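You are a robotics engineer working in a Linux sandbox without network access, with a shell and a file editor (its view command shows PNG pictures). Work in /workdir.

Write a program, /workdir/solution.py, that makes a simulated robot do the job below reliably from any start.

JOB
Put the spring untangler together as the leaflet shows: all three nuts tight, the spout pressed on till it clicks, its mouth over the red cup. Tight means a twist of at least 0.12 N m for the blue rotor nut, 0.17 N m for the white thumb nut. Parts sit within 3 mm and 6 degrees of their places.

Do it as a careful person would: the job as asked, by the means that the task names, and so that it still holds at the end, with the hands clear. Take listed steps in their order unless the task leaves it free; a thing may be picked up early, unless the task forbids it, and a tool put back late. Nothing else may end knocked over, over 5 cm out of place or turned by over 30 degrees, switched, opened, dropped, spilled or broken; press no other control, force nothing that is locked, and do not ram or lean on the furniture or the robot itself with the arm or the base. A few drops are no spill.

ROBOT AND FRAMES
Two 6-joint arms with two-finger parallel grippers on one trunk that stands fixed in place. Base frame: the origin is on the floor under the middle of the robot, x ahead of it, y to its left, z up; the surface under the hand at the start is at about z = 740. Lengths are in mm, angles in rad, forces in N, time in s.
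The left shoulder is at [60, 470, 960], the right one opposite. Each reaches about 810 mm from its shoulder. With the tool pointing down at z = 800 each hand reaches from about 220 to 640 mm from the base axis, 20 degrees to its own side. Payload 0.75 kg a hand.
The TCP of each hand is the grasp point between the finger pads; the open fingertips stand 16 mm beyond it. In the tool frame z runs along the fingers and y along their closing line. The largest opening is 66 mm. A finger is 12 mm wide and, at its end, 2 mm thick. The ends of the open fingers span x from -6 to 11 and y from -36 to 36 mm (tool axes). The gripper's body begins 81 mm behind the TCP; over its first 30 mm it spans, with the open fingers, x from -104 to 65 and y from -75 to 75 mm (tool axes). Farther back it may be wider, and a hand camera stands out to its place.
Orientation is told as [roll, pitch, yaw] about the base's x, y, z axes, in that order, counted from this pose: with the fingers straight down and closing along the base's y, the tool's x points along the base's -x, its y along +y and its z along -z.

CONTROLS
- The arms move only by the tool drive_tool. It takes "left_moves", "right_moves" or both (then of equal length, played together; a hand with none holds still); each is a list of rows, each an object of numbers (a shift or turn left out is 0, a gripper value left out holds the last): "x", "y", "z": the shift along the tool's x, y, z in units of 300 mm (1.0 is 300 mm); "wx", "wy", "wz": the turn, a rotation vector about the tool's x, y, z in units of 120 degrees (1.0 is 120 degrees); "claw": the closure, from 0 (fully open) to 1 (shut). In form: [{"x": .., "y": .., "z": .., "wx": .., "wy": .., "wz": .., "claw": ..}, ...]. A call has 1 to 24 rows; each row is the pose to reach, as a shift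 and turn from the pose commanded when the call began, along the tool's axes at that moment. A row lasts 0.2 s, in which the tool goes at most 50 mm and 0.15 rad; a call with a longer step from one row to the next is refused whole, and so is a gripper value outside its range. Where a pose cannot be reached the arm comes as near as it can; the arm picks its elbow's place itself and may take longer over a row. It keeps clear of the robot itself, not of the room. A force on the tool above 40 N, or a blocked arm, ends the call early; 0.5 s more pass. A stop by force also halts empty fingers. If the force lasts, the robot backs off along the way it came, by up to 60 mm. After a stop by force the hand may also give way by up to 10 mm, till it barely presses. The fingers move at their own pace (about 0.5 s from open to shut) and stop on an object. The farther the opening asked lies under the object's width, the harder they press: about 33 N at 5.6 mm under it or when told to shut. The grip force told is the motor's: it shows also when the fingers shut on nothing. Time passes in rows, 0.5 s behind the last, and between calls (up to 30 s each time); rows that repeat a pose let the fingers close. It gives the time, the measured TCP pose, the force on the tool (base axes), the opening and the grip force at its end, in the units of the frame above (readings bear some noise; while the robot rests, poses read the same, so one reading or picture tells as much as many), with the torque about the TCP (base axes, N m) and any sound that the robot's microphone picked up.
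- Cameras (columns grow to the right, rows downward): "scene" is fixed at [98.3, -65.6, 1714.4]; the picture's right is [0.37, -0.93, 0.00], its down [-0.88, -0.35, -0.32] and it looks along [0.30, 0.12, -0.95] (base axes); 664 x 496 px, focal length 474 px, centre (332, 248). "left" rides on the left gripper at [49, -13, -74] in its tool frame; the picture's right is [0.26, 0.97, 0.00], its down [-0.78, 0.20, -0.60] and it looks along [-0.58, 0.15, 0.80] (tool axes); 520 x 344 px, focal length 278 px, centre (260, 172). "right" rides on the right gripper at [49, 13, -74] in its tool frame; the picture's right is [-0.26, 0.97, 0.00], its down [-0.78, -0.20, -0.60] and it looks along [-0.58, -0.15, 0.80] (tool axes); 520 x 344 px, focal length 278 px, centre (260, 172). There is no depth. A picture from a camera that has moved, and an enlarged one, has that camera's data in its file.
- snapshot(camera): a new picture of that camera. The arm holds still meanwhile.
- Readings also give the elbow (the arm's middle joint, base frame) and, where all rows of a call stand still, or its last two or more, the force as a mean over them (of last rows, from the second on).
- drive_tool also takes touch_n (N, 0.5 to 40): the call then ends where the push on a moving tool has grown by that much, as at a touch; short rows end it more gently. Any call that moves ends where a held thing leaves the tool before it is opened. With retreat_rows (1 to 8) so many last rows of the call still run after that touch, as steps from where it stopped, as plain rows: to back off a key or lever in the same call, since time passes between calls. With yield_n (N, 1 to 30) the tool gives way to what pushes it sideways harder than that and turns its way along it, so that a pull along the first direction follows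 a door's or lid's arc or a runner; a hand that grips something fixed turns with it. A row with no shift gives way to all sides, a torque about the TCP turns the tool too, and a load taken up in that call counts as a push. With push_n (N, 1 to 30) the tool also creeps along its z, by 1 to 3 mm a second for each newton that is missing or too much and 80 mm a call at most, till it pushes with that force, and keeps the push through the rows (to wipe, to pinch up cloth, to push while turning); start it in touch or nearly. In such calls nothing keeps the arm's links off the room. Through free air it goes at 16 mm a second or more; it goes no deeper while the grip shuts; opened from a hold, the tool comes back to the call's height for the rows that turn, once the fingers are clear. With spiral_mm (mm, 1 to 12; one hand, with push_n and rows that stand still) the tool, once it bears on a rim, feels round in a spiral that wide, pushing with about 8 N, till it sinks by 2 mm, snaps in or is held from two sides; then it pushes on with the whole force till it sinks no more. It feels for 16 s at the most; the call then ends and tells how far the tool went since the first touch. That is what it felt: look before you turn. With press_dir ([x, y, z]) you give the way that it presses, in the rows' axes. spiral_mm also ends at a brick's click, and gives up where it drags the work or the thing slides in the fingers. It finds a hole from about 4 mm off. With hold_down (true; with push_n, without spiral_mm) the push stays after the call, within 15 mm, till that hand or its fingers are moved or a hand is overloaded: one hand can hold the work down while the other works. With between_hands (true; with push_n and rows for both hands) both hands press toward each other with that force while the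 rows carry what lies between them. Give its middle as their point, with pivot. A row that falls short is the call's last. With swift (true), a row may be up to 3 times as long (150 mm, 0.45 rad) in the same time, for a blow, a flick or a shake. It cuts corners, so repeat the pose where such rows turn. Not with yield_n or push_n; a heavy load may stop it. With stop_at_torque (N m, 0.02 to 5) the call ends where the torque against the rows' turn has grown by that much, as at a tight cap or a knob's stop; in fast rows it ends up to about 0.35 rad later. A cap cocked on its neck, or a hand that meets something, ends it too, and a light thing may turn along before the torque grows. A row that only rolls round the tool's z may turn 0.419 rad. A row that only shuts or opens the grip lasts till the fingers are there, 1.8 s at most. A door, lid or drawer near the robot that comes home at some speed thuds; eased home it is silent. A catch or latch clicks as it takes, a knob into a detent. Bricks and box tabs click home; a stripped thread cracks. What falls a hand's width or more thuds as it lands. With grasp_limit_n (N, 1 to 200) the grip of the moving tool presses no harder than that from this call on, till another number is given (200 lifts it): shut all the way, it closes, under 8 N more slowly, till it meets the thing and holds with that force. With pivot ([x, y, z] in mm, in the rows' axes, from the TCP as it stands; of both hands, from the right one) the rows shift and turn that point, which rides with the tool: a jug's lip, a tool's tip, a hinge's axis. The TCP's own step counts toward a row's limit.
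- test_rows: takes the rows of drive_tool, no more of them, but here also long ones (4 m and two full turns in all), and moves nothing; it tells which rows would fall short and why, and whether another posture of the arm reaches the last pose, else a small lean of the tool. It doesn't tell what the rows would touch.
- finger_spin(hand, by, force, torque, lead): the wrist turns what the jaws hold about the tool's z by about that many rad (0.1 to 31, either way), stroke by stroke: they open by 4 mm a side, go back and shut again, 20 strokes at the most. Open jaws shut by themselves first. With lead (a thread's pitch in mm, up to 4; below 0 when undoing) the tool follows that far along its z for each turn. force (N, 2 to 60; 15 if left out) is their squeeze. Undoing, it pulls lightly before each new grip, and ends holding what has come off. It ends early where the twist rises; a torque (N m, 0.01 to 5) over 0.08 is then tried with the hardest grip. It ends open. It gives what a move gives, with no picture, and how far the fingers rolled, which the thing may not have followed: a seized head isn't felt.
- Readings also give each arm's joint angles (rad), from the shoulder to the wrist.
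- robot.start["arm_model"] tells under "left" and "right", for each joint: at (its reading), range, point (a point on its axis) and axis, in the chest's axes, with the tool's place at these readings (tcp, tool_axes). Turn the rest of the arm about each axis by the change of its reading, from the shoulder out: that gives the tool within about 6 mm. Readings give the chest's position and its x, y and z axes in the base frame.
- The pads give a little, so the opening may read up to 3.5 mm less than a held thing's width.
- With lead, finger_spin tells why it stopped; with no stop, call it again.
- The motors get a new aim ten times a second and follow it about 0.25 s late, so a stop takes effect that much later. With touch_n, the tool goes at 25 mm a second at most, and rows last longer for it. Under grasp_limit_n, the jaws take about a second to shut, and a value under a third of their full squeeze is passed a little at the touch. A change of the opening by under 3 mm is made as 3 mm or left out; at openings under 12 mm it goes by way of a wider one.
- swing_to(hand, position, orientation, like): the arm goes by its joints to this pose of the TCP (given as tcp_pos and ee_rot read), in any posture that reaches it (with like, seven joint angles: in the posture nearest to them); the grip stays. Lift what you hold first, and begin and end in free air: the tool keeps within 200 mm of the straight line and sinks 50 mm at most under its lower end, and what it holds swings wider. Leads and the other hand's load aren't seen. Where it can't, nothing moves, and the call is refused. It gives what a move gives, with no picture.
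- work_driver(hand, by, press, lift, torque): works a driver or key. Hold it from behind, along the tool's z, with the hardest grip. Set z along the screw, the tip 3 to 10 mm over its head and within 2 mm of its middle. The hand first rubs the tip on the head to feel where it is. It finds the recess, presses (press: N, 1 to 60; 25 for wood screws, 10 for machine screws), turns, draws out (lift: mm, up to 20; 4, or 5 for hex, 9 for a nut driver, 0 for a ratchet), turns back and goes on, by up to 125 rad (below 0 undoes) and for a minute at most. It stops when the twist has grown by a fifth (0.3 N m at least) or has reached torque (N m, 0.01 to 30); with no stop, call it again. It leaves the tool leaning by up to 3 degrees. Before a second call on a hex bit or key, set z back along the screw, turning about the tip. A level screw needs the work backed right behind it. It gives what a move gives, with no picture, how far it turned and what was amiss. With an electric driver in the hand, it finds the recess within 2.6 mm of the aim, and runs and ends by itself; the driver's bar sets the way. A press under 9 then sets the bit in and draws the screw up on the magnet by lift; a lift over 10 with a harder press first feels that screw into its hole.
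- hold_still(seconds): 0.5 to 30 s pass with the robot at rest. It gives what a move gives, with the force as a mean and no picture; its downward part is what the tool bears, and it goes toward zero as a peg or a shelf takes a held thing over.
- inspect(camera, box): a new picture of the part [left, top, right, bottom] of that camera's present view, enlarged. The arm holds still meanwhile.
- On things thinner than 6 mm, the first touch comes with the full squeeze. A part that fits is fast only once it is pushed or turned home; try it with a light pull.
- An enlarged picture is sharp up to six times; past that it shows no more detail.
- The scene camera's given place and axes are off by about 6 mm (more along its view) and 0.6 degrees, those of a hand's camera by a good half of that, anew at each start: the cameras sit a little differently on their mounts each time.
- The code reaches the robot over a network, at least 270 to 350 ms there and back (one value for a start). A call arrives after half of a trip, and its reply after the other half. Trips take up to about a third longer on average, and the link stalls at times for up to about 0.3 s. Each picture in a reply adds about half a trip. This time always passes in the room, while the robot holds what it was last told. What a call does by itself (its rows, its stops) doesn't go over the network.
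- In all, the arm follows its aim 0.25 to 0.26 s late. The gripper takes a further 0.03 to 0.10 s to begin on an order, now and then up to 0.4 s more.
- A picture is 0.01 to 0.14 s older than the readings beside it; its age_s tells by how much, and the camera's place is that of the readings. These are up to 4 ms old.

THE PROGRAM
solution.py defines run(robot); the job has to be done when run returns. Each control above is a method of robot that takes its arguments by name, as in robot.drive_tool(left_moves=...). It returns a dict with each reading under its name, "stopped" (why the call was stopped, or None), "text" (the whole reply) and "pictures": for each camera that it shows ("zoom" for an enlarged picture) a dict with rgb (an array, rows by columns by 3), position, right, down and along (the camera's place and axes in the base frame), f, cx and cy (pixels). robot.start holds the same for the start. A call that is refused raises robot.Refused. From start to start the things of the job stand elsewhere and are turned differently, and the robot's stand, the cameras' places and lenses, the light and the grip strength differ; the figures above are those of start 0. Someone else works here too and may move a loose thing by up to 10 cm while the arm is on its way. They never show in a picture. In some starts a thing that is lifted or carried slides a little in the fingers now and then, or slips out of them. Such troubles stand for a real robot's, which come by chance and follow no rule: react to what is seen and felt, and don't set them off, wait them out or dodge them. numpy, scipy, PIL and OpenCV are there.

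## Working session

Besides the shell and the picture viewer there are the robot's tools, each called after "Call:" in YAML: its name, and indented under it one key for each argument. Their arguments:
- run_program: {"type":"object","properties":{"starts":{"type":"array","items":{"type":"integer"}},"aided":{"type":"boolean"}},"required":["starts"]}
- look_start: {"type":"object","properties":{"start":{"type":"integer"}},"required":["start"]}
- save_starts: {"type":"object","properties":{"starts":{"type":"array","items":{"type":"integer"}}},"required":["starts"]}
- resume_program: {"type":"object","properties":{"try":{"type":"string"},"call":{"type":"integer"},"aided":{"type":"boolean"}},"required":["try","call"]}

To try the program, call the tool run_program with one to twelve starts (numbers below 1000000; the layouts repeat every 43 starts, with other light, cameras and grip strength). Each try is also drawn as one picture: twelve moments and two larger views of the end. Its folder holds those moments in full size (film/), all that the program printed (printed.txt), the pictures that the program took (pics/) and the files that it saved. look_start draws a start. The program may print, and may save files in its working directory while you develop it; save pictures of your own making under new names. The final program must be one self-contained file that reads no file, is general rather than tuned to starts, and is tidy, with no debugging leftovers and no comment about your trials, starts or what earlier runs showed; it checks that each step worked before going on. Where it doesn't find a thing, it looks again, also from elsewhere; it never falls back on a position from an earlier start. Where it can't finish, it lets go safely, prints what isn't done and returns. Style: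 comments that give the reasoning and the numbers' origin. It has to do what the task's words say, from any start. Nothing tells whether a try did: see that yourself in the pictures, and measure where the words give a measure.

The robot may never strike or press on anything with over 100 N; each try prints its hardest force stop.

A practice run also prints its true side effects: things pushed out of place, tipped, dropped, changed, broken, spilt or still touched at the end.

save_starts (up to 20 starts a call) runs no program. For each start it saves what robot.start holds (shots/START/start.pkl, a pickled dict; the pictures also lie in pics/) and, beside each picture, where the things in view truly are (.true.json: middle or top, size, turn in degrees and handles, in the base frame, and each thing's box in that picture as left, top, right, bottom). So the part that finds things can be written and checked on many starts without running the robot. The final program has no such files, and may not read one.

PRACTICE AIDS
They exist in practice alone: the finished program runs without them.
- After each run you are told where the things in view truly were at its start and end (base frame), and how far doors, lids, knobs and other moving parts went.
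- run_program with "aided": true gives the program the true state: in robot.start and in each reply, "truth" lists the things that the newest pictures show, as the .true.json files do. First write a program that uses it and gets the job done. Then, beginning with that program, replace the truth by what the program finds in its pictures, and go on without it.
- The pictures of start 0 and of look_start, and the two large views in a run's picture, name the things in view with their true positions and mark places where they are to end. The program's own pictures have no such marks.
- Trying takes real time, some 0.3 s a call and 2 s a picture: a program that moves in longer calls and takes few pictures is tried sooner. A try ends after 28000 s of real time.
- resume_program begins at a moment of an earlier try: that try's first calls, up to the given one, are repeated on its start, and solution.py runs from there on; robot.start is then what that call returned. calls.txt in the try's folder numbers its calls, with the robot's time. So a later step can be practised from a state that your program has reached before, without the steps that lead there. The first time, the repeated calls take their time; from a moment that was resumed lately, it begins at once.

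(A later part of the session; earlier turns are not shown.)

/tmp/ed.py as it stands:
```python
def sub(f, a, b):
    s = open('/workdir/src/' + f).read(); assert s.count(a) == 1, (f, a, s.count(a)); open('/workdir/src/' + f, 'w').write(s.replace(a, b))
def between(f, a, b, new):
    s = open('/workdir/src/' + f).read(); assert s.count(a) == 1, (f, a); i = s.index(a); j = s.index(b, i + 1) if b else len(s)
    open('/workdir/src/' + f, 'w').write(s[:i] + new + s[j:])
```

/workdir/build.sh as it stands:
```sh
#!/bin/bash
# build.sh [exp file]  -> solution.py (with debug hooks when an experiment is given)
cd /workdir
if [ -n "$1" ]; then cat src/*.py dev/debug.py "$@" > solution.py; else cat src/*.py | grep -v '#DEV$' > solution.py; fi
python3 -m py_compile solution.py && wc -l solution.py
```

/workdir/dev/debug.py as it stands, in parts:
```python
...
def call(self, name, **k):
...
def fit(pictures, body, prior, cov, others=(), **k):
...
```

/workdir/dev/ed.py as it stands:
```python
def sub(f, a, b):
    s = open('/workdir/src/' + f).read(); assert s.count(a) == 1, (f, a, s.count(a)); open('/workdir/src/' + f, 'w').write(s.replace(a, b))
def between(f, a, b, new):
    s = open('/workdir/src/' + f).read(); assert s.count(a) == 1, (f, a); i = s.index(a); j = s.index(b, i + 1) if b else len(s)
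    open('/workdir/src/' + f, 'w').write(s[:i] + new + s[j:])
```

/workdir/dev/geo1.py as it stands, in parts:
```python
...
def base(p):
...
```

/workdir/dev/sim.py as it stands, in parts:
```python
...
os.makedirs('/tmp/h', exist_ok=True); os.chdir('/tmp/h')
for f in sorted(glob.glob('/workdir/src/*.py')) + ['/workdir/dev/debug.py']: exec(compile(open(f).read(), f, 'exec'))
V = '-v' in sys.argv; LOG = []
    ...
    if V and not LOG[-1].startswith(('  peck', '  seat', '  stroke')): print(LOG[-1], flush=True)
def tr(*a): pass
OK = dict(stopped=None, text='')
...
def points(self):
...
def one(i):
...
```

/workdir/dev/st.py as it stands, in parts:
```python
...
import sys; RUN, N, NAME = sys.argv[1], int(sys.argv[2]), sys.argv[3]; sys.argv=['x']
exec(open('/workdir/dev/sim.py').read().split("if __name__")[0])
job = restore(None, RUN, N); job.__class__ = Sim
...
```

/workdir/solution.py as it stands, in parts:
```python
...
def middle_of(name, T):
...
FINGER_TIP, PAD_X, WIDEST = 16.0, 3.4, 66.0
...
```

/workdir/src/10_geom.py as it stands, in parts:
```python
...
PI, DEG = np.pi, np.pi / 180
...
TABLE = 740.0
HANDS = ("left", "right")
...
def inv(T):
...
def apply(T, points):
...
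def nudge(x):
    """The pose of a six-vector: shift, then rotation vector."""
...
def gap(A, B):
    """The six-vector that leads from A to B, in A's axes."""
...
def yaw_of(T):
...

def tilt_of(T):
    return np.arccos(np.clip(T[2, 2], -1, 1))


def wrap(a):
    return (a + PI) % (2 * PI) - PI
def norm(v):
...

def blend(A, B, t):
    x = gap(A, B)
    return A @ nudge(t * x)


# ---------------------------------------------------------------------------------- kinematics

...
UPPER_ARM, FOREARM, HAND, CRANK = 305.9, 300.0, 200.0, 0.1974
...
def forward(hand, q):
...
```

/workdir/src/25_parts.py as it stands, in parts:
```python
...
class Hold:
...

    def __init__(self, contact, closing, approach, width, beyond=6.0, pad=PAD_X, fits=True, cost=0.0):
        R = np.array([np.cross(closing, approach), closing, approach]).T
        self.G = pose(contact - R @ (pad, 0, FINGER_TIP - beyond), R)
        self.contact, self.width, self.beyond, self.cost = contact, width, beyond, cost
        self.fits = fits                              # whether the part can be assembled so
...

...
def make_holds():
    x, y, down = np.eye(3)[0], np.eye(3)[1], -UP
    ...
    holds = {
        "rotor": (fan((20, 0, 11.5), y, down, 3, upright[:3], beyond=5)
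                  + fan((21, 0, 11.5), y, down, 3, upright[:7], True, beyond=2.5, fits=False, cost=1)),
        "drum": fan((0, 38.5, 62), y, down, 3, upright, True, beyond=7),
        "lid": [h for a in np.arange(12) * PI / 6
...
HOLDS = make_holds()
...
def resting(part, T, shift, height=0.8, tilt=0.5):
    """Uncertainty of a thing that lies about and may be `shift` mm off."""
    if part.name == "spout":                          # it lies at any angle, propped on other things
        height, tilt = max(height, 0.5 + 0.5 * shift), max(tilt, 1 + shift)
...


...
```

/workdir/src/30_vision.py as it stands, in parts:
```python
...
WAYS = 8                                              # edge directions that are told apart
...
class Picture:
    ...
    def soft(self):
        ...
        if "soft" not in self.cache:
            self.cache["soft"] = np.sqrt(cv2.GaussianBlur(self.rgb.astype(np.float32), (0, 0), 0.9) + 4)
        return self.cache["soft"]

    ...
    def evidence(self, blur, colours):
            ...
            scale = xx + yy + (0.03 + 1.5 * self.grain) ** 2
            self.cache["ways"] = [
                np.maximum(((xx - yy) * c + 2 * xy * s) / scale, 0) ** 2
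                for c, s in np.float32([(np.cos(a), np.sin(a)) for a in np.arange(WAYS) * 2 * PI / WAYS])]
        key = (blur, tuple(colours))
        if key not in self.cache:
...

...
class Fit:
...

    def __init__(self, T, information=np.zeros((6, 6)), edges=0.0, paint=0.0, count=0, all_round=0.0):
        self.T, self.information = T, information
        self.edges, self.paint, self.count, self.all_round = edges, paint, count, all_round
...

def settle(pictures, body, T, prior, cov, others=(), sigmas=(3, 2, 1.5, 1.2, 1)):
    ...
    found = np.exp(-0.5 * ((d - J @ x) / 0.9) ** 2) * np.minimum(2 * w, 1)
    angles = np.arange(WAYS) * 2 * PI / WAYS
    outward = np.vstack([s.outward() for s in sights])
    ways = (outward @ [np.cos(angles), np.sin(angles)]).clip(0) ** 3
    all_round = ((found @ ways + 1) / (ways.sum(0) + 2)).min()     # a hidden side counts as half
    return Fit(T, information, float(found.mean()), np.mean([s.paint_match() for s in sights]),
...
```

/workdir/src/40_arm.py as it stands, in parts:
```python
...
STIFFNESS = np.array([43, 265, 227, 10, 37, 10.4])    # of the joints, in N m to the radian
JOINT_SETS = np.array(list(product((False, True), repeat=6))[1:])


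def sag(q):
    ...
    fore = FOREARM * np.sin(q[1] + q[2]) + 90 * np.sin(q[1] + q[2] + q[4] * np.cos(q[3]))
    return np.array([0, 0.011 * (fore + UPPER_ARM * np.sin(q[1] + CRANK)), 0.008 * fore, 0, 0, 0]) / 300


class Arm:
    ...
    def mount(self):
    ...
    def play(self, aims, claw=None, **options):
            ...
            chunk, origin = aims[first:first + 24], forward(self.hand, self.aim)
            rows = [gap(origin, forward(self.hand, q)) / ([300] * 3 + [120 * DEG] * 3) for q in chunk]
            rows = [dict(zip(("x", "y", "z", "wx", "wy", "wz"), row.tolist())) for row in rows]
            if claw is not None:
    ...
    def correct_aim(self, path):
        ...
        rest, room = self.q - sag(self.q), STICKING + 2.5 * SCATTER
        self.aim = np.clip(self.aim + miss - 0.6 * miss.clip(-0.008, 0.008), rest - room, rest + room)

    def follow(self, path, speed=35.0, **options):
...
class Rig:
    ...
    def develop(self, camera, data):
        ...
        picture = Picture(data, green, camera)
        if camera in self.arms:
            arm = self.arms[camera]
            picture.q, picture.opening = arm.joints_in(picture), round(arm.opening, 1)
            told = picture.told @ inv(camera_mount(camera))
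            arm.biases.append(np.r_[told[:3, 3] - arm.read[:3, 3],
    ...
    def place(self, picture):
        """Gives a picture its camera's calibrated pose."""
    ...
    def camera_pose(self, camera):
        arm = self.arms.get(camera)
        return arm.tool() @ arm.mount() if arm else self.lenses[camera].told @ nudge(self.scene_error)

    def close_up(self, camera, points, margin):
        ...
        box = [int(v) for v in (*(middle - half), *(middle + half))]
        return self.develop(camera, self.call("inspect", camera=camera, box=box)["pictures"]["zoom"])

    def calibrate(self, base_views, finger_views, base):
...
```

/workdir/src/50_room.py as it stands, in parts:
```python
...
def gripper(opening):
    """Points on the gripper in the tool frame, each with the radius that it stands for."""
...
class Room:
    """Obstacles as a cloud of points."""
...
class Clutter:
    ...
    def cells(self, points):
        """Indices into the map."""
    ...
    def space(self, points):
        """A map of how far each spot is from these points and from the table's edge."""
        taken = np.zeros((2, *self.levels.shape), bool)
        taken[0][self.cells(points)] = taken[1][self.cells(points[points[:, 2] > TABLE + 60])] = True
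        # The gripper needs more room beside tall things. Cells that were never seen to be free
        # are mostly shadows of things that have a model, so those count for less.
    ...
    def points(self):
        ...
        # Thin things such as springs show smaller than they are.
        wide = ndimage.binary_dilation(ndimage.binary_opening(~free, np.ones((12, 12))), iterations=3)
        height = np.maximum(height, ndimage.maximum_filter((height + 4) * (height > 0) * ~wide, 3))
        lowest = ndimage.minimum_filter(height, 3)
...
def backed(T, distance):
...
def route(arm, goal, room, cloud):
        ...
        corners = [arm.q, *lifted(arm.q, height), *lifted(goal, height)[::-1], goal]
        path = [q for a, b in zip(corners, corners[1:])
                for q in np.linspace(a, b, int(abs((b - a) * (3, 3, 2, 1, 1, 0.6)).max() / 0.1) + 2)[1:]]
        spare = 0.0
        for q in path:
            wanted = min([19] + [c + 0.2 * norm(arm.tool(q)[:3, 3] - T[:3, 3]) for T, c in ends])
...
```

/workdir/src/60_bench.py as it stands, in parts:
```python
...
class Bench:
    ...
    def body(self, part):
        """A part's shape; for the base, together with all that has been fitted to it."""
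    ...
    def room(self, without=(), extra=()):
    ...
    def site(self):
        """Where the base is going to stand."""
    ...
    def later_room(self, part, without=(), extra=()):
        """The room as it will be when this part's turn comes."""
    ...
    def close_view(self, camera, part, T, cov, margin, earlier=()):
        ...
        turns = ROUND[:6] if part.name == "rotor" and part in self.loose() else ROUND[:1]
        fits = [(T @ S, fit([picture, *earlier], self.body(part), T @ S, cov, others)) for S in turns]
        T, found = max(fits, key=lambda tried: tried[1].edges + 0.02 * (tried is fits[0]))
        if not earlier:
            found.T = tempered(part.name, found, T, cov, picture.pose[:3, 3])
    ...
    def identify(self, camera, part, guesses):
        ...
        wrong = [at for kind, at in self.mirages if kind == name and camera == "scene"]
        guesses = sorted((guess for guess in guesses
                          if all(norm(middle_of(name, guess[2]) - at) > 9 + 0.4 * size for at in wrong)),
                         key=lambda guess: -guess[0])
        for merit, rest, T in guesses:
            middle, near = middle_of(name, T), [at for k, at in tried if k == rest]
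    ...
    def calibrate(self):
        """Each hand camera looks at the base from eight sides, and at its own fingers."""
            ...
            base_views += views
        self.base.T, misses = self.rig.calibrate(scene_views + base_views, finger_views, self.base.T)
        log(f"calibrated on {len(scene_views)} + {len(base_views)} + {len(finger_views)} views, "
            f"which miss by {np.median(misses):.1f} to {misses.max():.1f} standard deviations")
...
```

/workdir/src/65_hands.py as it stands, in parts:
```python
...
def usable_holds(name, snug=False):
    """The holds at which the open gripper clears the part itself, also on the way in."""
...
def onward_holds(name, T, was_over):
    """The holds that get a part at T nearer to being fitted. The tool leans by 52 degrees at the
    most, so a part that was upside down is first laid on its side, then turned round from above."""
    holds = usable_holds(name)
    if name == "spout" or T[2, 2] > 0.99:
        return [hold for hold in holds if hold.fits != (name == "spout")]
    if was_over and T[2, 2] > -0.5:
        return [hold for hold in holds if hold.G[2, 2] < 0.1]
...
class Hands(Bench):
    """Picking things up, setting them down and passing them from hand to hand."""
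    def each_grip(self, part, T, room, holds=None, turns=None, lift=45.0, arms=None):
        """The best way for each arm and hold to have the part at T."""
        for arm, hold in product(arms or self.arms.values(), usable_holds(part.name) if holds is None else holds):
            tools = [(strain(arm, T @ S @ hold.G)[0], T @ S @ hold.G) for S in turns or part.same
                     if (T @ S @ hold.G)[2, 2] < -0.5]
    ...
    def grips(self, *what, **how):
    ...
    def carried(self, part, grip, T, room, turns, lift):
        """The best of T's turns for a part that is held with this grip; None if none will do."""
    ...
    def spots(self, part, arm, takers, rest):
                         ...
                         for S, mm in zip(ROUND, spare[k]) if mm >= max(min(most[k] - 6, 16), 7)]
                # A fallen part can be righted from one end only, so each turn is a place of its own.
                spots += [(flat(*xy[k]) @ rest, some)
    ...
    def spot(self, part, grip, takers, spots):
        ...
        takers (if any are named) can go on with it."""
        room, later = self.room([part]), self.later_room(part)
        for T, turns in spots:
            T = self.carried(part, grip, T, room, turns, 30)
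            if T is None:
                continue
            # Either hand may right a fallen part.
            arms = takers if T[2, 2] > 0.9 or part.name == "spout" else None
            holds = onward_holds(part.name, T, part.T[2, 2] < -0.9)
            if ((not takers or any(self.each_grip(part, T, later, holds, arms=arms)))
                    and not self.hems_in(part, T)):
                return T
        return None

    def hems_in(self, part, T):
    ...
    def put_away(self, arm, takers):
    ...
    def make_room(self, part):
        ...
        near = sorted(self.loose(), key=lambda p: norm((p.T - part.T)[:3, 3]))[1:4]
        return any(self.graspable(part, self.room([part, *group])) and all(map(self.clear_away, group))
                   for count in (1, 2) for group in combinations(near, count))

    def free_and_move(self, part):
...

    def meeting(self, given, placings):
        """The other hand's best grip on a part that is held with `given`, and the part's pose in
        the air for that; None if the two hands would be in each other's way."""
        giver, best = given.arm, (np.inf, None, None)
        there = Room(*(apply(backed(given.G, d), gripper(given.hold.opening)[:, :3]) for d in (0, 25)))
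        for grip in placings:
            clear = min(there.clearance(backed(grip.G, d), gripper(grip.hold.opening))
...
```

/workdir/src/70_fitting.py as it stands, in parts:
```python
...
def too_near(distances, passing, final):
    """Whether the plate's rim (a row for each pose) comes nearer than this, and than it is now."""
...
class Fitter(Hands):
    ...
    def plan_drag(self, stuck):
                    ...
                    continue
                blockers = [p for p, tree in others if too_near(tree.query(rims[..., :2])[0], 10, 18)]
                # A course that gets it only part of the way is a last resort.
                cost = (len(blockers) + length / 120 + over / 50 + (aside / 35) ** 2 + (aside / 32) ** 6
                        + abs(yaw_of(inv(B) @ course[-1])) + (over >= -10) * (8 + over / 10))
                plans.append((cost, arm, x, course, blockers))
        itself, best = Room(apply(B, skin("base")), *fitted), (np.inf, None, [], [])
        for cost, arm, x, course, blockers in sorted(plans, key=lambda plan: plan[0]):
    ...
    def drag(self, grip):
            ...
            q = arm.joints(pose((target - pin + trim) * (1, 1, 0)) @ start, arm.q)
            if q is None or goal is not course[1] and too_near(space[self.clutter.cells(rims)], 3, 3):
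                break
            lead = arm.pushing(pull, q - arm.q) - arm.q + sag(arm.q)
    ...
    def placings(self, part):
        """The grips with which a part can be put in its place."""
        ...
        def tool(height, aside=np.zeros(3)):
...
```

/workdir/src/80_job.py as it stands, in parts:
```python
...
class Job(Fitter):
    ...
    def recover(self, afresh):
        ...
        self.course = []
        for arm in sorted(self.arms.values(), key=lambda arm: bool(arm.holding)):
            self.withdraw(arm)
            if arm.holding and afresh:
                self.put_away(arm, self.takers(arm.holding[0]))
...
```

```bash
cd /workdir && cp solution.py /tmp/before.py && cat > /tmp/tidy.py <<'EOF'
import sys; sys.path.insert(0, '/workdir/dev')
from ed import *
sub('10_geom.py', '''def tilt_of(T):
    return np.arccos(np.clip(T[2, 2], -1, 1))


''', '')
sub('10_geom.py', '''def blend(A, B, t):
    x = gap(A, B)
    return A @ nudge(t * x)


''', '')
sub('25_parts.py', '''approach, width, beyond=6.0, pad=PAD_X, fits=True, cost=0.0):''', '''approach, width, beyond=6.0, pad=PAD_X, fits=True,
                 cost=0.0):''')
sub('25_parts.py', '''upright[:7], True, beyond=2.5, fits=False, cost=1)),''', '''upright[:7], True, beyond=2.5, fits=False,
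                        cost=1)),''')
sub('25_parts.py', '''# it lies at any angle, propped on other things''', '''# it may lie propped on other things''')
sub('30_vision.py', '''            self.cache["soft"] = np.sqrt(cv2.GaussianBlur(self.rgb.astype(np.float32), (0, 0), 0.9) + 4)
''', '''            smooth = cv2.GaussianBlur(self.rgb.astype(np.float32), (0, 0), 0.9)
            self.cache["soft"] = np.sqrt(smooth + 4)
''')
sub('30_vision.py', '''            self.cache["ways"] = [
                np.maximum(((xx - yy) * c + 2 * xy * s) / scale, 0) ** 2
                for c, s in np.float32([(np.cos(a), np.sin(a)) for a in np.arange(WAYS) * 2 * PI / WAYS])]
''', '''            angles = np.arange(WAYS) * 2 * PI / WAYS
            self.cache["ways"] = [np.maximum(((xx - yy) * c + 2 * xy * s) / scale, 0) ** 2
                                  for c, s in np.float32([np.cos(angles), np.sin(angles)]).T]
''')
sub('30_vision.py', '''paint=0.0, count=0, all_round=0.0):''', '''paint=0.0, count=0,
                 all_round=0.0):''')
sub('40_arm.py', '''    return np.array([0, 0.011 * (fore + UPPER_ARM * np.sin(q[1] + CRANK)), 0.008 * fore, 0, 0, 0]) / 300
''', '''    whole = fore + UPPER_ARM * np.sin(q[1] + CRANK)
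    return np.array([0, 0.011 * whole, 0.008 * fore, 0, 0, 0]) / 300
''')
sub('40_arm.py', '''            rows = [gap(origin, forward(self.hand, q)) / ([300] * 3 + [120 * DEG] * 3) for q in chunk]
''', '''            rows = [gap(origin, forward(self.hand, q)) / ROW_UNITS for q in chunk]
''')
sub('40_arm.py', '''JOINT_SETS = np.array(list(product((False, True), repeat=6))[1:])
''', '''JOINT_SETS = np.array(list(product((False, True), repeat=6))[1:])
ROW_UNITS = np.array([300] * 3 + [120 * DEG] * 3)     # of drive_tool's shifts and turns
''')
sub('40_arm.py', '''        self.aim = np.clip(self.aim + miss - 0.6 * miss.clip(-0.008, 0.008), rest - room, rest + room)
''', '''        aim = self.aim + miss - 0.6 * miss.clip(-0.008, 0.008)
        self.aim = np.clip(aim, rest - room, rest + room)
''')
sub('40_arm.py', '''        arm = self.arms.get(camera)
        return arm.tool() @ arm.mount() if arm else self.lenses[camera].told @ nudge(self.scene_error)
''', '''        if camera in self.arms:
            return self.arms[camera].tool() @ self.arms[camera].mount()
        return self.lenses[camera].told @ nudge(self.scene_error)
''')
sub('40_arm.py', '''        return self.develop(camera, self.call("inspect", camera=camera, box=box)["pictures"]["zoom"])
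''', '''        reply = self.call("inspect", camera=camera, box=box)
        return self.develop(camera, reply["pictures"]["zoom"])
''')
sub('50_room.py', '''        taken[0][self.cells(points)] = taken[1][self.cells(points[points[:, 2] > TABLE + 60])] = True
''', '''        taken[0][self.cells(points)] = True
        taken[1][self.cells(points[points[:, 2] > TABLE + 60])] = True
''')
sub('50_room.py', '''        wide = ndimage.binary_dilation(ndimage.binary_opening(~free, np.ones((12, 12))), iterations=3)
''', '''        wide = ndimage.binary_opening(~free, np.ones((12, 12)))
        wide = ndimage.binary_dilation(wide, iterations=3)
''')
sub('50_room.py', '''        path = [q for a, b in zip(corners, corners[1:])
                for q in np.linspace(a, b, int(abs((b - a) * (3, 3, 2, 1, 1, 0.6)).max() / 0.1) + 2)[1:]]
        spare = 0.0
''', '''        path, spare = [], 0.0
        for a, b in zip(corners, corners[1:]):
            count = int(abs((b - a) * (3, 3, 2, 1, 1, 0.6)).max() / 0.1) + 2   # by each one's lever
            path += list(np.linspace(a, b, count)[1:])
''')
sub('60_bench.py', '''        fits = [(T @ S, fit([picture, *earlier], self.body(part), T @ S, cov, others)) for S in turns]
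''', '''        fits = [(T @ S, fit([picture, *earlier], self.body(part), T @ S, cov, others))
                for S in turns]
''')
sub('60_bench.py', '''        guesses = sorted((guess for guess in guesses
                          if all(norm(middle_of(name, guess[2]) - at) > 9 + 0.4 * size for at in wrong)),
                         key=lambda guess: -guess[0])
''', '''        guesses = [guess for guess in guesses
                   if all(norm(middle_of(name, guess[2]) - at) > 9 + 0.4 * size for at in wrong)]
        guesses.sort(key=lambda guess: -guess[0])
''')
sub('60_bench.py', '''self.rig.calibrate(scene_views + base_views, finger_views, self.base.T)''', '''self.rig.calibrate(scene_views + base_views, finger_views,
                                                 self.base.T)''')
sub('65_hands.py', '''        for arm, hold in product(arms or self.arms.values(), usable_holds(part.name) if holds is None else holds):
''', '''        holds = usable_holds(part.name) if holds is None else holds
        for arm, hold in product(arms or self.arms.values(), holds):
''')
sub('65_hands.py', '''# A fallen part can be righted from one end only, so each turn is a place of its own.''', '''# A fallen part can be righted from one end only, so each turn counts as a place.''')
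sub('65_hands.py', '''self.room([part, *group])) and all(map(self.clear_away, group))
''', '''self.room([part, *group]))
                   and all(map(self.clear_away, group))
''')
sub('65_hands.py', '''        there = Room(*(apply(backed(given.G, d), gripper(given.hold.opening)[:, :3]) for d in (0, 25)))
''', '''        points = gripper(given.hold.opening)[:, :3]
        there = Room(*(apply(backed(given.G, d), points) for d in (0, 25)))
''')
sub('70_fitting.py', '''[p for p, tree in others if too_near(tree.query(rims[..., :2])[0], 10, 18)]''', '''[p for p, tree in others
                            if too_near(tree.query(rims[..., :2])[0], 10, 18)]''')
sub('70_fitting.py', '''                cost = (len(blockers) + length / 120 + over / 50 + (aside / 35) ** 2 + (aside / 32) ** 6
                        + abs(yaw_of(inv(B) @ course[-1])) + (over >= -10) * (8 + over / 10))
''', '''                cost = (len(blockers) + length / 120 + over / 50 + (aside / 35) ** 2
                        + (aside / 32) ** 6 + abs(yaw_of(inv(B) @ course[-1]))
                        + (over >= -10) * (8 + over / 10))
''')
sub('70_fitting.py', '''            if q is None or goal is not course[1] and too_near(space[self.clutter.cells(rims)], 3, 3):
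''', '''            blocked = goal is not course[1] and too_near(space[self.clutter.cells(rims)], 3, 3)
            if q is None or blocked:
''')
sub('80_job.py', '''        for arm in sorted(self.arms.values(), key=lambda arm: bool(arm.holding)):
            for move in (self.withdraw, lambda arm: arm.holding and self.put_away(arm, []), self.park):
''', '''        def unload(arm):
            if arm.holding:
                self.put_away(arm, [])
        for arm in sorted(self.arms.values(), key=lambda arm: bool(arm.holding)):
            for move in (self.withdraw, unload, self.park):
''')
s = open('/workdir/dev/debug.py').read()
s = s.replace("def tr(*a):", "def tilt_of(T): return np.arccos(np.clip(T[2, 2], -1, 1))\ndef tr(*a):", 1)
open('/workdir/dev/debug.py', 'w').write(s)
EOF
python3 /tmp/tidy.py && ./build.sh && awk 'length>100{print FNR": "$0}' solution.py; diff <(python3 -c "import ast;print(ast.unparse(ast.parse(open('/tmp/before.py').read())))") <(python3 -c "import ast;print(ast.unparse(ast.parse(open('solution.py').read())))") | grep -c '^[<>]'; python3 -m pyflakes solution.py 2>&1 | head; sed -n 1,30p dev/sim.py | cut -c1-200
```

```text
2861 solution.py
60
python3.13: No module named pyflakes
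# sim.py [-v] ids... : kinematic dry run. id = start + 100*variant (variant 0 = the real layout)
import os, sys, json, glob
os.makedirs('/tmp/h', exist_ok=True); os.chdir('/tmp/h')
for f in sorted(glob.glob('/workdir/src/*.py')) + ['/workdir/dev/debug.py']: exec(compile(open(f).read(), f, 'exec'))
V = '-v' in sys.argv; LOG = []
def log(*a):
    LOG.append(' '.join(map(str, a)))
    if V and not LOG[-1].startswith(('  peck', '  seat', '  stroke')): print(LOG[-1], flush=True)
def tr(*a): pass
OK = dict(stopped=None, text='')
def play(self, aims, claw=None, **k):
    self.aim = aims[-1]; self.q = self.aim + sag(self.aim + sag(self.aim))
    if claw is not None: self.opening = WIDEST * (1 - claw)
    return OK
def follow(self, path, *a, **k): self.q = np.array(path[-1]); self.forget_aim(); return OK
def home_in(self, T, *a, **k):
    q = self.joints(T, self.q)
    if q is None: log('  home_in out of range'); return False
    self.q = q; self.forget_aim(); return True
Arm.play, Arm.follow, Arm.home_in = play, follow, home_in
Arm.dip = lambda s, d: s.home_in(raised(s.tool(), -d))
Rig.snapshot = lambda s, c: None
Clutter.carve = lambda s, p: None
_init = Room.__init__
def init(self, *clouds):
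    _init(self, *clouds); P = self.tree.data[1:]; self.low = (P.min(0) if len(P) else np.zeros(3)) - 42
    I = ((P - self.low) / 13).astype(int); g = np.zeros((I.max(0) if len(P) else np.zeros(3, int)) + 5, np.uint8); g[tuple(I.T)] = 1; self.g = ndimage.maximum_filter(g, 5); self.top = np.array(g.shape
def clearance(self, T, cloud, most=20.0):
    P = apply(T, cloud[:, :3]); r = cloud[:, 3]
    if most <= 20:
```

```bash
cd /workdir && export OMP_NUM_THREADS=1 OPENBLAS_NUM_THREADS=1 && (time timeout 550 python3 dev/sim.py 0 3 2>&1 | tail -5 | cut -c1-220); cat > /tmp/unused.py <<'EOF'
import ast, re, collections
s = open('/workdir/solution.py').read(); t = ast.parse(s)
names = collections.Counter(re.findall(r'[A-Za-z_][A-Za-z_0-9]*', s))
for n in ast.walk(t):
    if isinstance(n, (ast.FunctionDef, ast.ClassDef)) and names[n.name] < 2: print('unused def', n.name)
    if isinstance(n, ast.Name) and isinstance(n.ctx, ast.Store) and names[n.id] < 2: print('unused name', n.id, n.lineno)
    if isinstance(n, ast.Attribute) and isinstance(n.ctx, ast.Store) and names[n.attr] < 2: print('unused attr', n.attr, n.lineno)
    if isinstance(n, ast.FunctionDef):
        loads = {m.id for m in ast.walk(n) if isinstance(m, ast.Name) and isinstance(m.ctx, ast.Load)}
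        for m in ast.walk(n):
            if isinstance(m, ast.Name) and isinstance(m.ctx, ast.Store) and m.id not in loads and m.id != '_': print('unused local', n.name, m.id)
        for a in n.args.args:
            if a.arg not in loads and a.arg != 'self': print('unused arg', n.name, a.arg)
EOF
python3 /tmp/unused.py; grep -n -i "start\b\|trial\|earlier run\|debug\|truth\|TODO" solution.py | grep "#\|\"\"\"" | cut -c1-160
```

```text
0 ok 19s [-56  42] left the shaft | drum,bn,wn 
3 ok 43s [-94 130] left the shaft | spout,rotor,lid,bn,lid,lid,lid,lid,lid,lid,wn,wn TROUBLE the lid doesn't get to a hand that can fit it
ok 2 of 2 moves 7.5
118:# Link lengths and the upper arm's crank, from the joint points of robot.start["arm_model"].
2670:            arm.roll_to(arm.q[5])                     # the stop counts from the twist at the start
real	0m45.565s
user	1m1.565s
sys	0m1.796s
```

```bash
cd /workdir && export OMP_NUM_THREADS=1 OPENBLAS_NUM_THREADS=1 && timeout 550 python3 dev/sim.py -v 3 2>&1 | cut -c1-200 | head -60; sed -n 30,200p dev/sim.py | cut -c1-260
```

```text
draw the base into reach
  moving the spout with the left hand
  moving the rotor with the left hand
  moving the lid with the left hand
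  drawing the base by [-94. 130.] mm with the left hand
  by the shaft
put the rotor on
screw the blue nut tight
  moving the blue nut with the right hand
put the drum on
put the lid on
  moving the lid with the right hand
  moving the lid with the right hand
  moving the lid with the right hand
  moving the lid with the right hand
  moving the lid with the right hand
  moving the lid with the right hand
  TROUBLE the lid doesn't get to a hand that can fit it 
run the first white nut down
  moving the white nut with the right hand
screw the second white nut tight
  moving the white nut with the right hand
screw the first white nut tight
put the cup in its dish
press the spout on
  passing the spout to the left hand
put the funnel in its socket
look the work over
3 ok 42s [-94 130] left the shaft | spout,rotor,lid,bn,lid,lid,lid,lid,lid,lid,wn,wn TROUBLE the lid doesn't get to a hand that can fit it
ok 1 of 1 moves 12.0
    if most <= 20:
        I = np.minimum(np.maximum(((P - self.low) / 13).astype(int), 0), self.top); k = self.g[I[:, 0], I[:, 1], I[:, 2]] > 0; P, r = P[k], r[k]
        if not len(P): return most
        most = min(most, float((self.tree.query(P[::16], distance_upper_bound=most + 6)[0] - r[::16]).min()))
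    return min(float((self.tree.query(P, distance_upper_bound=max(most, -5) + 6)[0] - r).min()), most)
Room.__init__, Room.clearance = init, clearance
_points = Clutter.points
def points(self):
    self.__dict__.setdefault('rods', {})
    if 'memo' not in self.__dict__: self.memo = _points(self)
    return self.memo
Clutter.points = points
_inland = Clutter.inland
def inland(self):
    if 'memo2' not in self.__dict__: self.memo2 = _inland(self)
    return self.memo2
Clutter.inland = inland
RNG = np.random.default_rng(0)
class Sim(Job):
    def look_at(s, arm, part, shift): pass
    def look_at_base(s, arm, shift): return True
    def measure_held(s, arm, camera=None): return True
    def seat(s, part, *a, **k): return np.r_[0, 0, max(part.height, 0), 0, 0, 0]
    def close(s, arm, part, hold): arm.opening = hold.width
    def lower(s, arm, T): arm.home_in(T)
    def press_home(s, part, arm): part.tight = True
    def review(s): pass
    def size_up(s, arm, part): s.slide(arm, pose(ASIDE * s.other(arm).tool()[:3, 2]) @ arm.tool())
    def search(s, parts): return parts
    def set_down(s, arm, T): Job.set_down(s, arm, pose((*RNG.normal(size=2) * 1.5, 0)) @ T)
    def screw(s, part, stop_short=0.0):
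        arm = s.take_nut(part); a, b = s.stroke(part, arm); s.back_off(arm); part.height = stop_short
        if abs(a - b) < 1.2: log('  SHORT STROKE', part.name, abs(a - b))
    def drag(s, grip):
        s.reach_for(s.base, grip); x = grip.hold.contact[0]
        B = s.course[-1] @ pose((x, 0, 0)) @ flat(*RNG.normal(size=2) * 3, RNG.normal() * (0.03 + 0.0006 * x), 0) @ pose((-x, 0, 0))
        grip.arm.home_in(pose(apply(B - s.base.T, (x, 0, 0))) @ grip.arm.tool()); s.base.T = B; s.back_off(grip.arm); s.find_base(grip.arm)
        log('  by the', 'dish' if x else 'shaft')
def vary(job, rng):
    parts = [job.base] + job.parts; olds = [p.T for p in parts]
    for p in parts: p.T = None
    for p, T in zip(parts, olds):
        space = np.minimum(job.clutter.space(job.room().tree.data[1:]), job.clutter.depth(job.clutter.levels > 0))
        tree = cKDTree(job.room().tree.data[:, :2]); m = middle_of(p.name, T); free = job.clutter.depth(job.clutter.levels > 0)
        for k in range(3000):
            xy = m[:2] + rng.uniform(-1, 1, 2) * (35 if p is job.base else 60 + k / 20)
            if p is not job.base and (rng.random() < 0.15 or 'nut' in p.name): xy = rng.uniform((220, -230), (620, 300))
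            A = flat(*xy, rng.uniform(-PI, PI)) @ RESTS[p.name][rng.integers(2) * (p.name == 'spout')]
            P = apply(A, skin(p.name)[::3])
            if xy[0] < 620 and free[job.clutter.cells(P)].min() > 4 and tree.query(P[:, :2])[0].min() > 8 and (p.name != 'base' or True):
                inside = [q for q in parts if q.T is not None and norm((middle_of(q.name, q.T) - middle_of(p.name, A))[:2]) < 42]
                if not inside: break
        p.T = A
def one(i):
    global RNG; RNG = np.random.default_rng(i + int(os.environ.get('SEED', 0)))
    del LOG[:]; t0 = time.time(); DBG['robot'] = None
    job = _U(open('/workdir/dev/lay/%d.pkl' % (i % 100), 'rb')).load(); job.__class__ = Sim
    job.__dict__.update(course=[], doubts=set(), mirages=[]); job.rig.clicked = False; [p.__dict__.update(came_from=None, astray=False) for p in job.parts]
    if i >= 100 and i < 10000: vary(job, np.random.default_rng(i))
    if i >= 10000:
        rng = np.random.default_rng(i); job.draw_base_near(); del LOG[:]
        for p in [job.parts[k] for k in (rng.choice([1, 4]), 6, 8)]:
            p.T = None; tree = cKDTree(job.room().tree.data[:, :2]); k = 1 + (rng.random() < 0.3 and p.name != 'funnel')
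            for _ in range(3000):
                A = flat(*rng.uniform((230, -250), (600, 300)), rng.uniform(-PI, PI)) @ RESTS[p.name][k]
                if tree.query(apply(A, skin(p.name)[::3])[:, :2])[0].min() > 8 and norm((A - job.base.T)[:2, 3]) > 100: break
            p.T = A; log('  fallen', p.name, k, A[:2, 3].round())
    if V: draw_map(job, '/tmp/h/m0.png')
    done = True
    try:
        for k, (title, step) in enumerate(job.steps()[2:]):
            if V: print(title)
            for attempt in range(3):
                try:
                    if attempt: job.recover(afresh=attempt % 2 == 0)
                    step(); break
                except Trouble as t: log('  TROUBLE', t, [f.name for f in traceback.extract_tb(t.__traceback__)][-4:-1] if 'clear way' in str(t) else '')
            else: done = False; break
            if V and k == 0: draw_map(job, '/tmp/h/m1.png')
    except Exception: done = False; log('  TROUBLE', traceback.format_exc()[-700:])
    if V:
        draw_map(job, '/tmp/h/m2.png'); cv2.imwrite('/workdir/pics/a.png', np.hstack([cv2.resize(cv2.imread('/tmp/h/m%d.png' % k)[:, 100:860], None, fx=.6, fy=.6, interpolation=cv2.INTER_AREA) for k in range(3)]))
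    moves = [l.split('moving the ')[1].split(' with')[0].replace('white nut', 'wn').replace('blue nut', 'bn') for l in LOG if 'moving the' in l]
    drags = [l.split('by ')[1].replace(' mm with the', '').replace(' hand', '').replace('.', '') for l in LOG if 'drawing' in l or 'by the' in l]
    odd = list(dict.fromkeys(l.strip() for l in LOG if 'TROUBLE' in l or 'SHORT' in l or 'range' in l or 'fallen' in l))
    return done, len(moves), '%d %s %.0fs %s | %s %s' % (i, 'ok' if done else 'FAIL', time.time() - t0, ' '.join(drags), ','.join(moves), ' ; '.join(odd))
if __name__ == '__main__':
    from multiprocessing import Pool
    cv2.setNumThreads(1); [usable_holds(n) for n in HOLDS]
    ids = [j for a in sys.argv[1:] if a[0] != '-' for j in (range(int(a.split('-')[0]), int(a.split('-')[1]) + 1) if '-' in a else [int(a)])]
    out = []
    for r in (map(one, ids) if len(ids) == 1 else Pool(2).imap(one, ids)):
        out.append(r)
        if '-q' not in sys.argv or 'TROUBLE' in r[2] or 'SHORT' in r[2]: print(r[2], flush=True)
    print('ok', sum(r[0] for r in out), 'of', len(out), 'moves %.1f' % np.mean([r[1] for r in out]))
```

```bash
cd /workdir && export OMP_NUM_THREADS=1 OPENBLAS_NUM_THREADS=1 && cat > /tmp/why3.py <<'EOF'
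import sys; sys.argv = ['x']
src = open('/workdir/dev/sim.py').read().split("if __name__ == '__main__'")[0]
exec(src)
_shift = Hands.shift
def shift(self, part, takers):
    if part.name == 'lid':
        pl = self.placings(part) if self.parts[2].fitted else []
        gs = self.grips(part, part.T, self.room([part]))
        idx = lambda g: HOLDS['lid'].index(g.hold)
        print('lid at', part.T[:3, 3].round(), round(yaw_of(part.T) / DEG), 'takers', [a.hand for a in takers], 'base', self.base.T[:2, 3].round(), round(yaw_of(self.base.T) / DEG))
        for h in HANDS:
            print('   ', h, 'grips', sorted(idx(g) for g in gs if g.arm.hand == h), '\n       placings', sorted(idx(g) for g in pl if g.arm.hand == h))
    return _shift(self, part, takers)
Hands.shift = shift
print(one(3)[2])
EOF
python3 /tmp/why3.py 2>&1 | cut -c1-260
```

```text
lid at [406. 200. 740.] -144 takers ['left'] base [539.   4.] -77
    left grips [0, 1, 2, 3, 4, 6, 7, 8, 9, 10, 11, 12, 13, 14, 15, 16, 17, 18, 19, 20, 21, 22, 23, 24, 28, 29, 30, 35, 36, 37, 39, 42, 43, 44, 45, 46, 47, 48, 49, 50, 51, 52, 53, 54, 55, 56, 57, 58, 59, 60, 61, 62, 63, 64, 71, 77, 78, 79, 80, 81, 83] 
       placings []
    right grips [] 
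       placings []
lid at [ 299. -120.  740.] 45 takers ['left'] base [443. 139.] -69
    left grips [10] 
       placings [0, 1, 2, 4, 6, 7, 8, 9, 11, 14, 15, 16, 18, 20, 21, 22, 23, 24, 25, 27, 28, 29, 30, 31, 32, 33, 34, 35, 36, 37, 38, 39, 40, 42, 43, 44, 45, 47, 56, 57, 58, 59, 61, 63, 64, 65, 66, 67, 68, 70, 71, 72, 73, 74, 75, 76, 77, 78, 79, 80, 81, 83]
    right grips [0, 1, 3, 7, 8, 10, 14, 16, 18, 21, 23, 25, 27, 28, 30, 32, 34, 35, 37, 39, 41, 49, 56, 57, 59, 63, 64, 70, 71, 73, 75, 77, 78, 80, 82] 
       placings []
lid at [ 299. -120.  740.] 45 takers ['left'] base [443. 139.] -69
    left grips [10] 
       placings [0, 1, 2, 4, 6, 7, 8, 9, 11, 14, 15, 16, 18, 20, 21, 22, 23, 24, 25, 27, 28, 29, 30, 31, 32, 33, 34, 35, 36, 37, 38, 39, 40, 42, 43, 44, 45, 47, 56, 57, 58, 59, 61, 63, 64, 65, 66, 67, 68, 70, 71, 72, 73, 74, 75, 76, 77, 78, 79, 80, 81, 83]
    right grips [0, 1, 3, 7, 8, 10, 14, 16, 18, 21, 23, 25, 27, 28, 30, 32, 34, 35, 37, 39, 41, 49, 56, 57, 59, 63, 64, 70, 71, 73, 75, 77, 78, 80, 82] 
       placings []
lid at [ 299. -122.  740.] 45 takers ['left'] base [443. 139.] -69
    left grips [10] 
       placings [0, 1, 2, 4, 6, 7, 8, 9, 11, 14, 15, 16, 18, 20, 21, 22, 23, 24, 25, 27, 28, 29, 30, 31, 32, 33, 34, 35, 36, 37, 38, 39, 40, 42, 43, 44, 45, 47, 56, 57, 58, 59, 61, 63, 64, 65, 66, 67, 68, 70, 71, 72, 73, 74, 75, 76, 77, 78, 79, 80, 81, 83]
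    right grips [0, 1, 3, 7, 8, 10, 14, 16, 18, 21, 23, 25, 27, 28, 30, 32, 34, 35, 37, 39, 41, 49, 56, 57, 59, 63, 64, 70, 71, 73, 75, 77, 78, 80, 82] 
       placings []
lid at [ 299. -119.  740.] 45 takers ['left'] base [443. 139.] -69
    left grips [10] 
       placings [0, 1, 2, 4, 6, 7, 8, 9, 11, 14, 15, 16, 18, 20, 21, 22, 23, 24, 25, 27, 28, 29, 30, 31, 32, 33, 34, 35, 36, 37, 38, 39, 40, 42, 43, 44, 45, 47, 56, 57, 58, 59, 61, 63, 64, 65, 66, 67, 68, 70, 71, 72, 73, 74, 75, 76, 77, 78, 79, 80, 81, 83]
    right grips [0, 1, 3, 7, 8, 10, 14, 16, 18, 21, 23, 25, 27, 28, 30, 32, 34, 35, 37, 39, 41, 49, 56, 57, 59, 63, 64, 70, 71, 73, 75, 77, 78, 80, 82] 
       placings []
lid at [ 300. -119.  740.] 45 takers ['left'] base [443. 139.] -69
    left grips [10] 
       placings [0, 1, 2, 4, 6, 7, 8, 9, 11, 14, 15, 16, 18, 20, 21, 22, 23, 24, 25, 27, 28, 29, 30, 31, 32, 33, 34, 35, 36, 37, 38, 39, 40, 42, 43, 44, 45, 47, 56, 57, 58, 59, 61, 63, 64, 65, 66, 67, 68, 70, 71, 72, 73, 74, 75, 76, 77, 78, 79, 80, 81, 83]
    right grips [0, 1, 3, 7, 8, 10, 14, 16, 18, 21, 23, 25, 27, 28, 30, 32, 34, 35, 37, 49, 56, 57, 59, 63, 64, 70, 71, 73, 75, 77, 78, 80, 82] 
       placings []
lid at [ 300. -120.  740.] 45 takers ['left'] base [443. 139.] -69
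    left grips [10] 
       placings [0, 1, 2, 4, 6, 7, 8, 9, 11, 14, 15, 16, 18, 20, 21, 22, 23, 24, 25, 27, 28, 29, 30, 31, 32, 33, 34, 35, 36, 37, 38, 39, 40, 42, 43, 44, 45, 47, 56, 57, 58, 59, 61, 63, 64, 65, 66, 67, 68, 70, 71, 72, 73, 74, 75, 76, 77, 78, 79, 80, 81, 83]
    right grips [0, 1, 3, 7, 8, 10, 14, 16, 18, 21, 23, 25, 27, 28, 30, 32, 34, 35, 37, 39, 41, 49, 56, 57, 59, 63, 64, 70, 71, 73, 75, 77, 78, 80, 82] 
       placings []
3 ok 48s [-94 130] left the shaft | spout,rotor,lid,bn,lid,lid,lid,lid,lid,lid,wn,wn TROUBLE the lid doesn't get to a hand that can fit it
```

```bash
cd /workdir && export OMP_NUM_THREADS=1 OPENBLAS_NUM_THREADS=1 && cat > /tmp/e.py <<'EOF'
import sys; sys.path.insert(0, '/workdir/dev')
from ed import *
sub('65_hands.py', '''    """The holds that get a part at T nearer to being fitted. The tool leans by 52 degrees at the
    most, so a part that was upside down is first laid on its side, then turned round from above."""
    holds = usable_holds(name)
    if name == "spout" or T[2, 2] > 0.99:
        return [hold for hold in holds if hold.fits != (name == "spout")]
''', '''    """The holds that get a part that lies at T nearer to upright. The tool leans by 52 degrees at
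    most, so a part that was upside down is first laid on its side, then turned round from above."""
    holds = usable_holds(name)
    if name == "spout":
        return [hold for hold in holds if not hold.fits]
''')
sub('65_hands.py', '''        room, later = self.room([part]), self.later_room(part)
        for T, turns in spots:
            T = self.carried(part, grip, T, room, turns, 30)
            if T is None:
                continue
            # Either hand may right a fallen part.
            arms = takers if T[2, 2] > 0.9 or part.name == "spout" else None
            holds = onward_holds(part.name, T, part.T[2, 2] < -0.9)
''', '''        room, later = self.room([part]), self.later_room(part)
        # Not every hold that can pick a part up can also put it in its place.
        fitting = [hold for hold in usable_holds(part.name) if hold.fits]
        fitting = [g.hold for g in self.each_grip(part, self.site() @ part.place, later, fitting,
                                                  part.turns, part.hover, takers)] or fitting
        for T, turns in spots:
            T = self.carried(part, grip, T, room, turns, 30)
            if T is None:
                continue
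            # Either hand may right a fallen part.
            arms = takers if T[2, 2] > 0.9 or part.name == "spout" else None
            holds = fitting if T[2, 2] > 0.99 else onward_holds(part.name, T, part.T[2, 2] < -0.9)
''')
EOF
python3 /tmp/e.py && ./build.sh && (time timeout 570 python3 dev/sim.py 0-17 2>&1 | cut -c1-220)
```

```text
2865 solution.py
0 ok 19s [-56  42] left the shaft | drum,bn,wn 
1 ok 24s [-105   93] left the shaft | bn,drum,lid,wn,wn 
2 ok 21s [-66  61] left the shaft | lid,wn,spout 
3 ok 23s [-94 130] left the shaft | spout,rotor,lid,bn,wn,wn 
4 ok 22s [-47  77] left the shaft | rotor,spout,bn,wn 
5 ok 18s [-46  65] left the shaft | wn,wn 
6 ok 21s [-156   55] left the dish | rotor,spout,wn,wn 
7 ok 20s [-121  131] left the dish | rotor,lid,cup 
8 ok 22s [-82  57] left the dish | lid,wn,spout,rotor,wn 
9 ok 21s [-78  62] left the shaft | lid,bn,funnel 
10 ok 21s [-106  106] left the shaft | bn,drum,lid,wn,wn 
11 ok 29s [-111  -67] right the shaft | spout,rotor,bn,wn,spout,wn,funnel 
12 ok 20s [-98  76] left the dish | rotor,lid,bn 
13 ok 26s [-161  119] left the shaft | rotor,bn,lid,wn,funnel,wn 
14 ok 21s [-76 141] left the shaft | drum,lid,wn,wn,cup,spout 
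15 ok 27s [-76 141] left the shaft | lid,rotor,bn,wn,wn,spout 
16 ok 15s [-137 -115] right the dish | spout,funnel 
17 ok 18s [-82 114] left the dish | rotor,lid,bn 
ok 18 of 18 moves 4.2
real	3m21.915s
user	6m22.373s
sys	0m3.256s
```

```bash
cd /workdir && export OMP_NUM_THREADS=1 OPENBLAS_NUM_THREADS=1 && cat dev/cfg.py && ./build.sh dev/full.py && (timeout 575 python3 dev/sim.py -q 100-117 200-217 2>&1 | cut -c1-260)
```

```text
dict()
3017 solution.py
ok 36 of 36 moves 4.5
```

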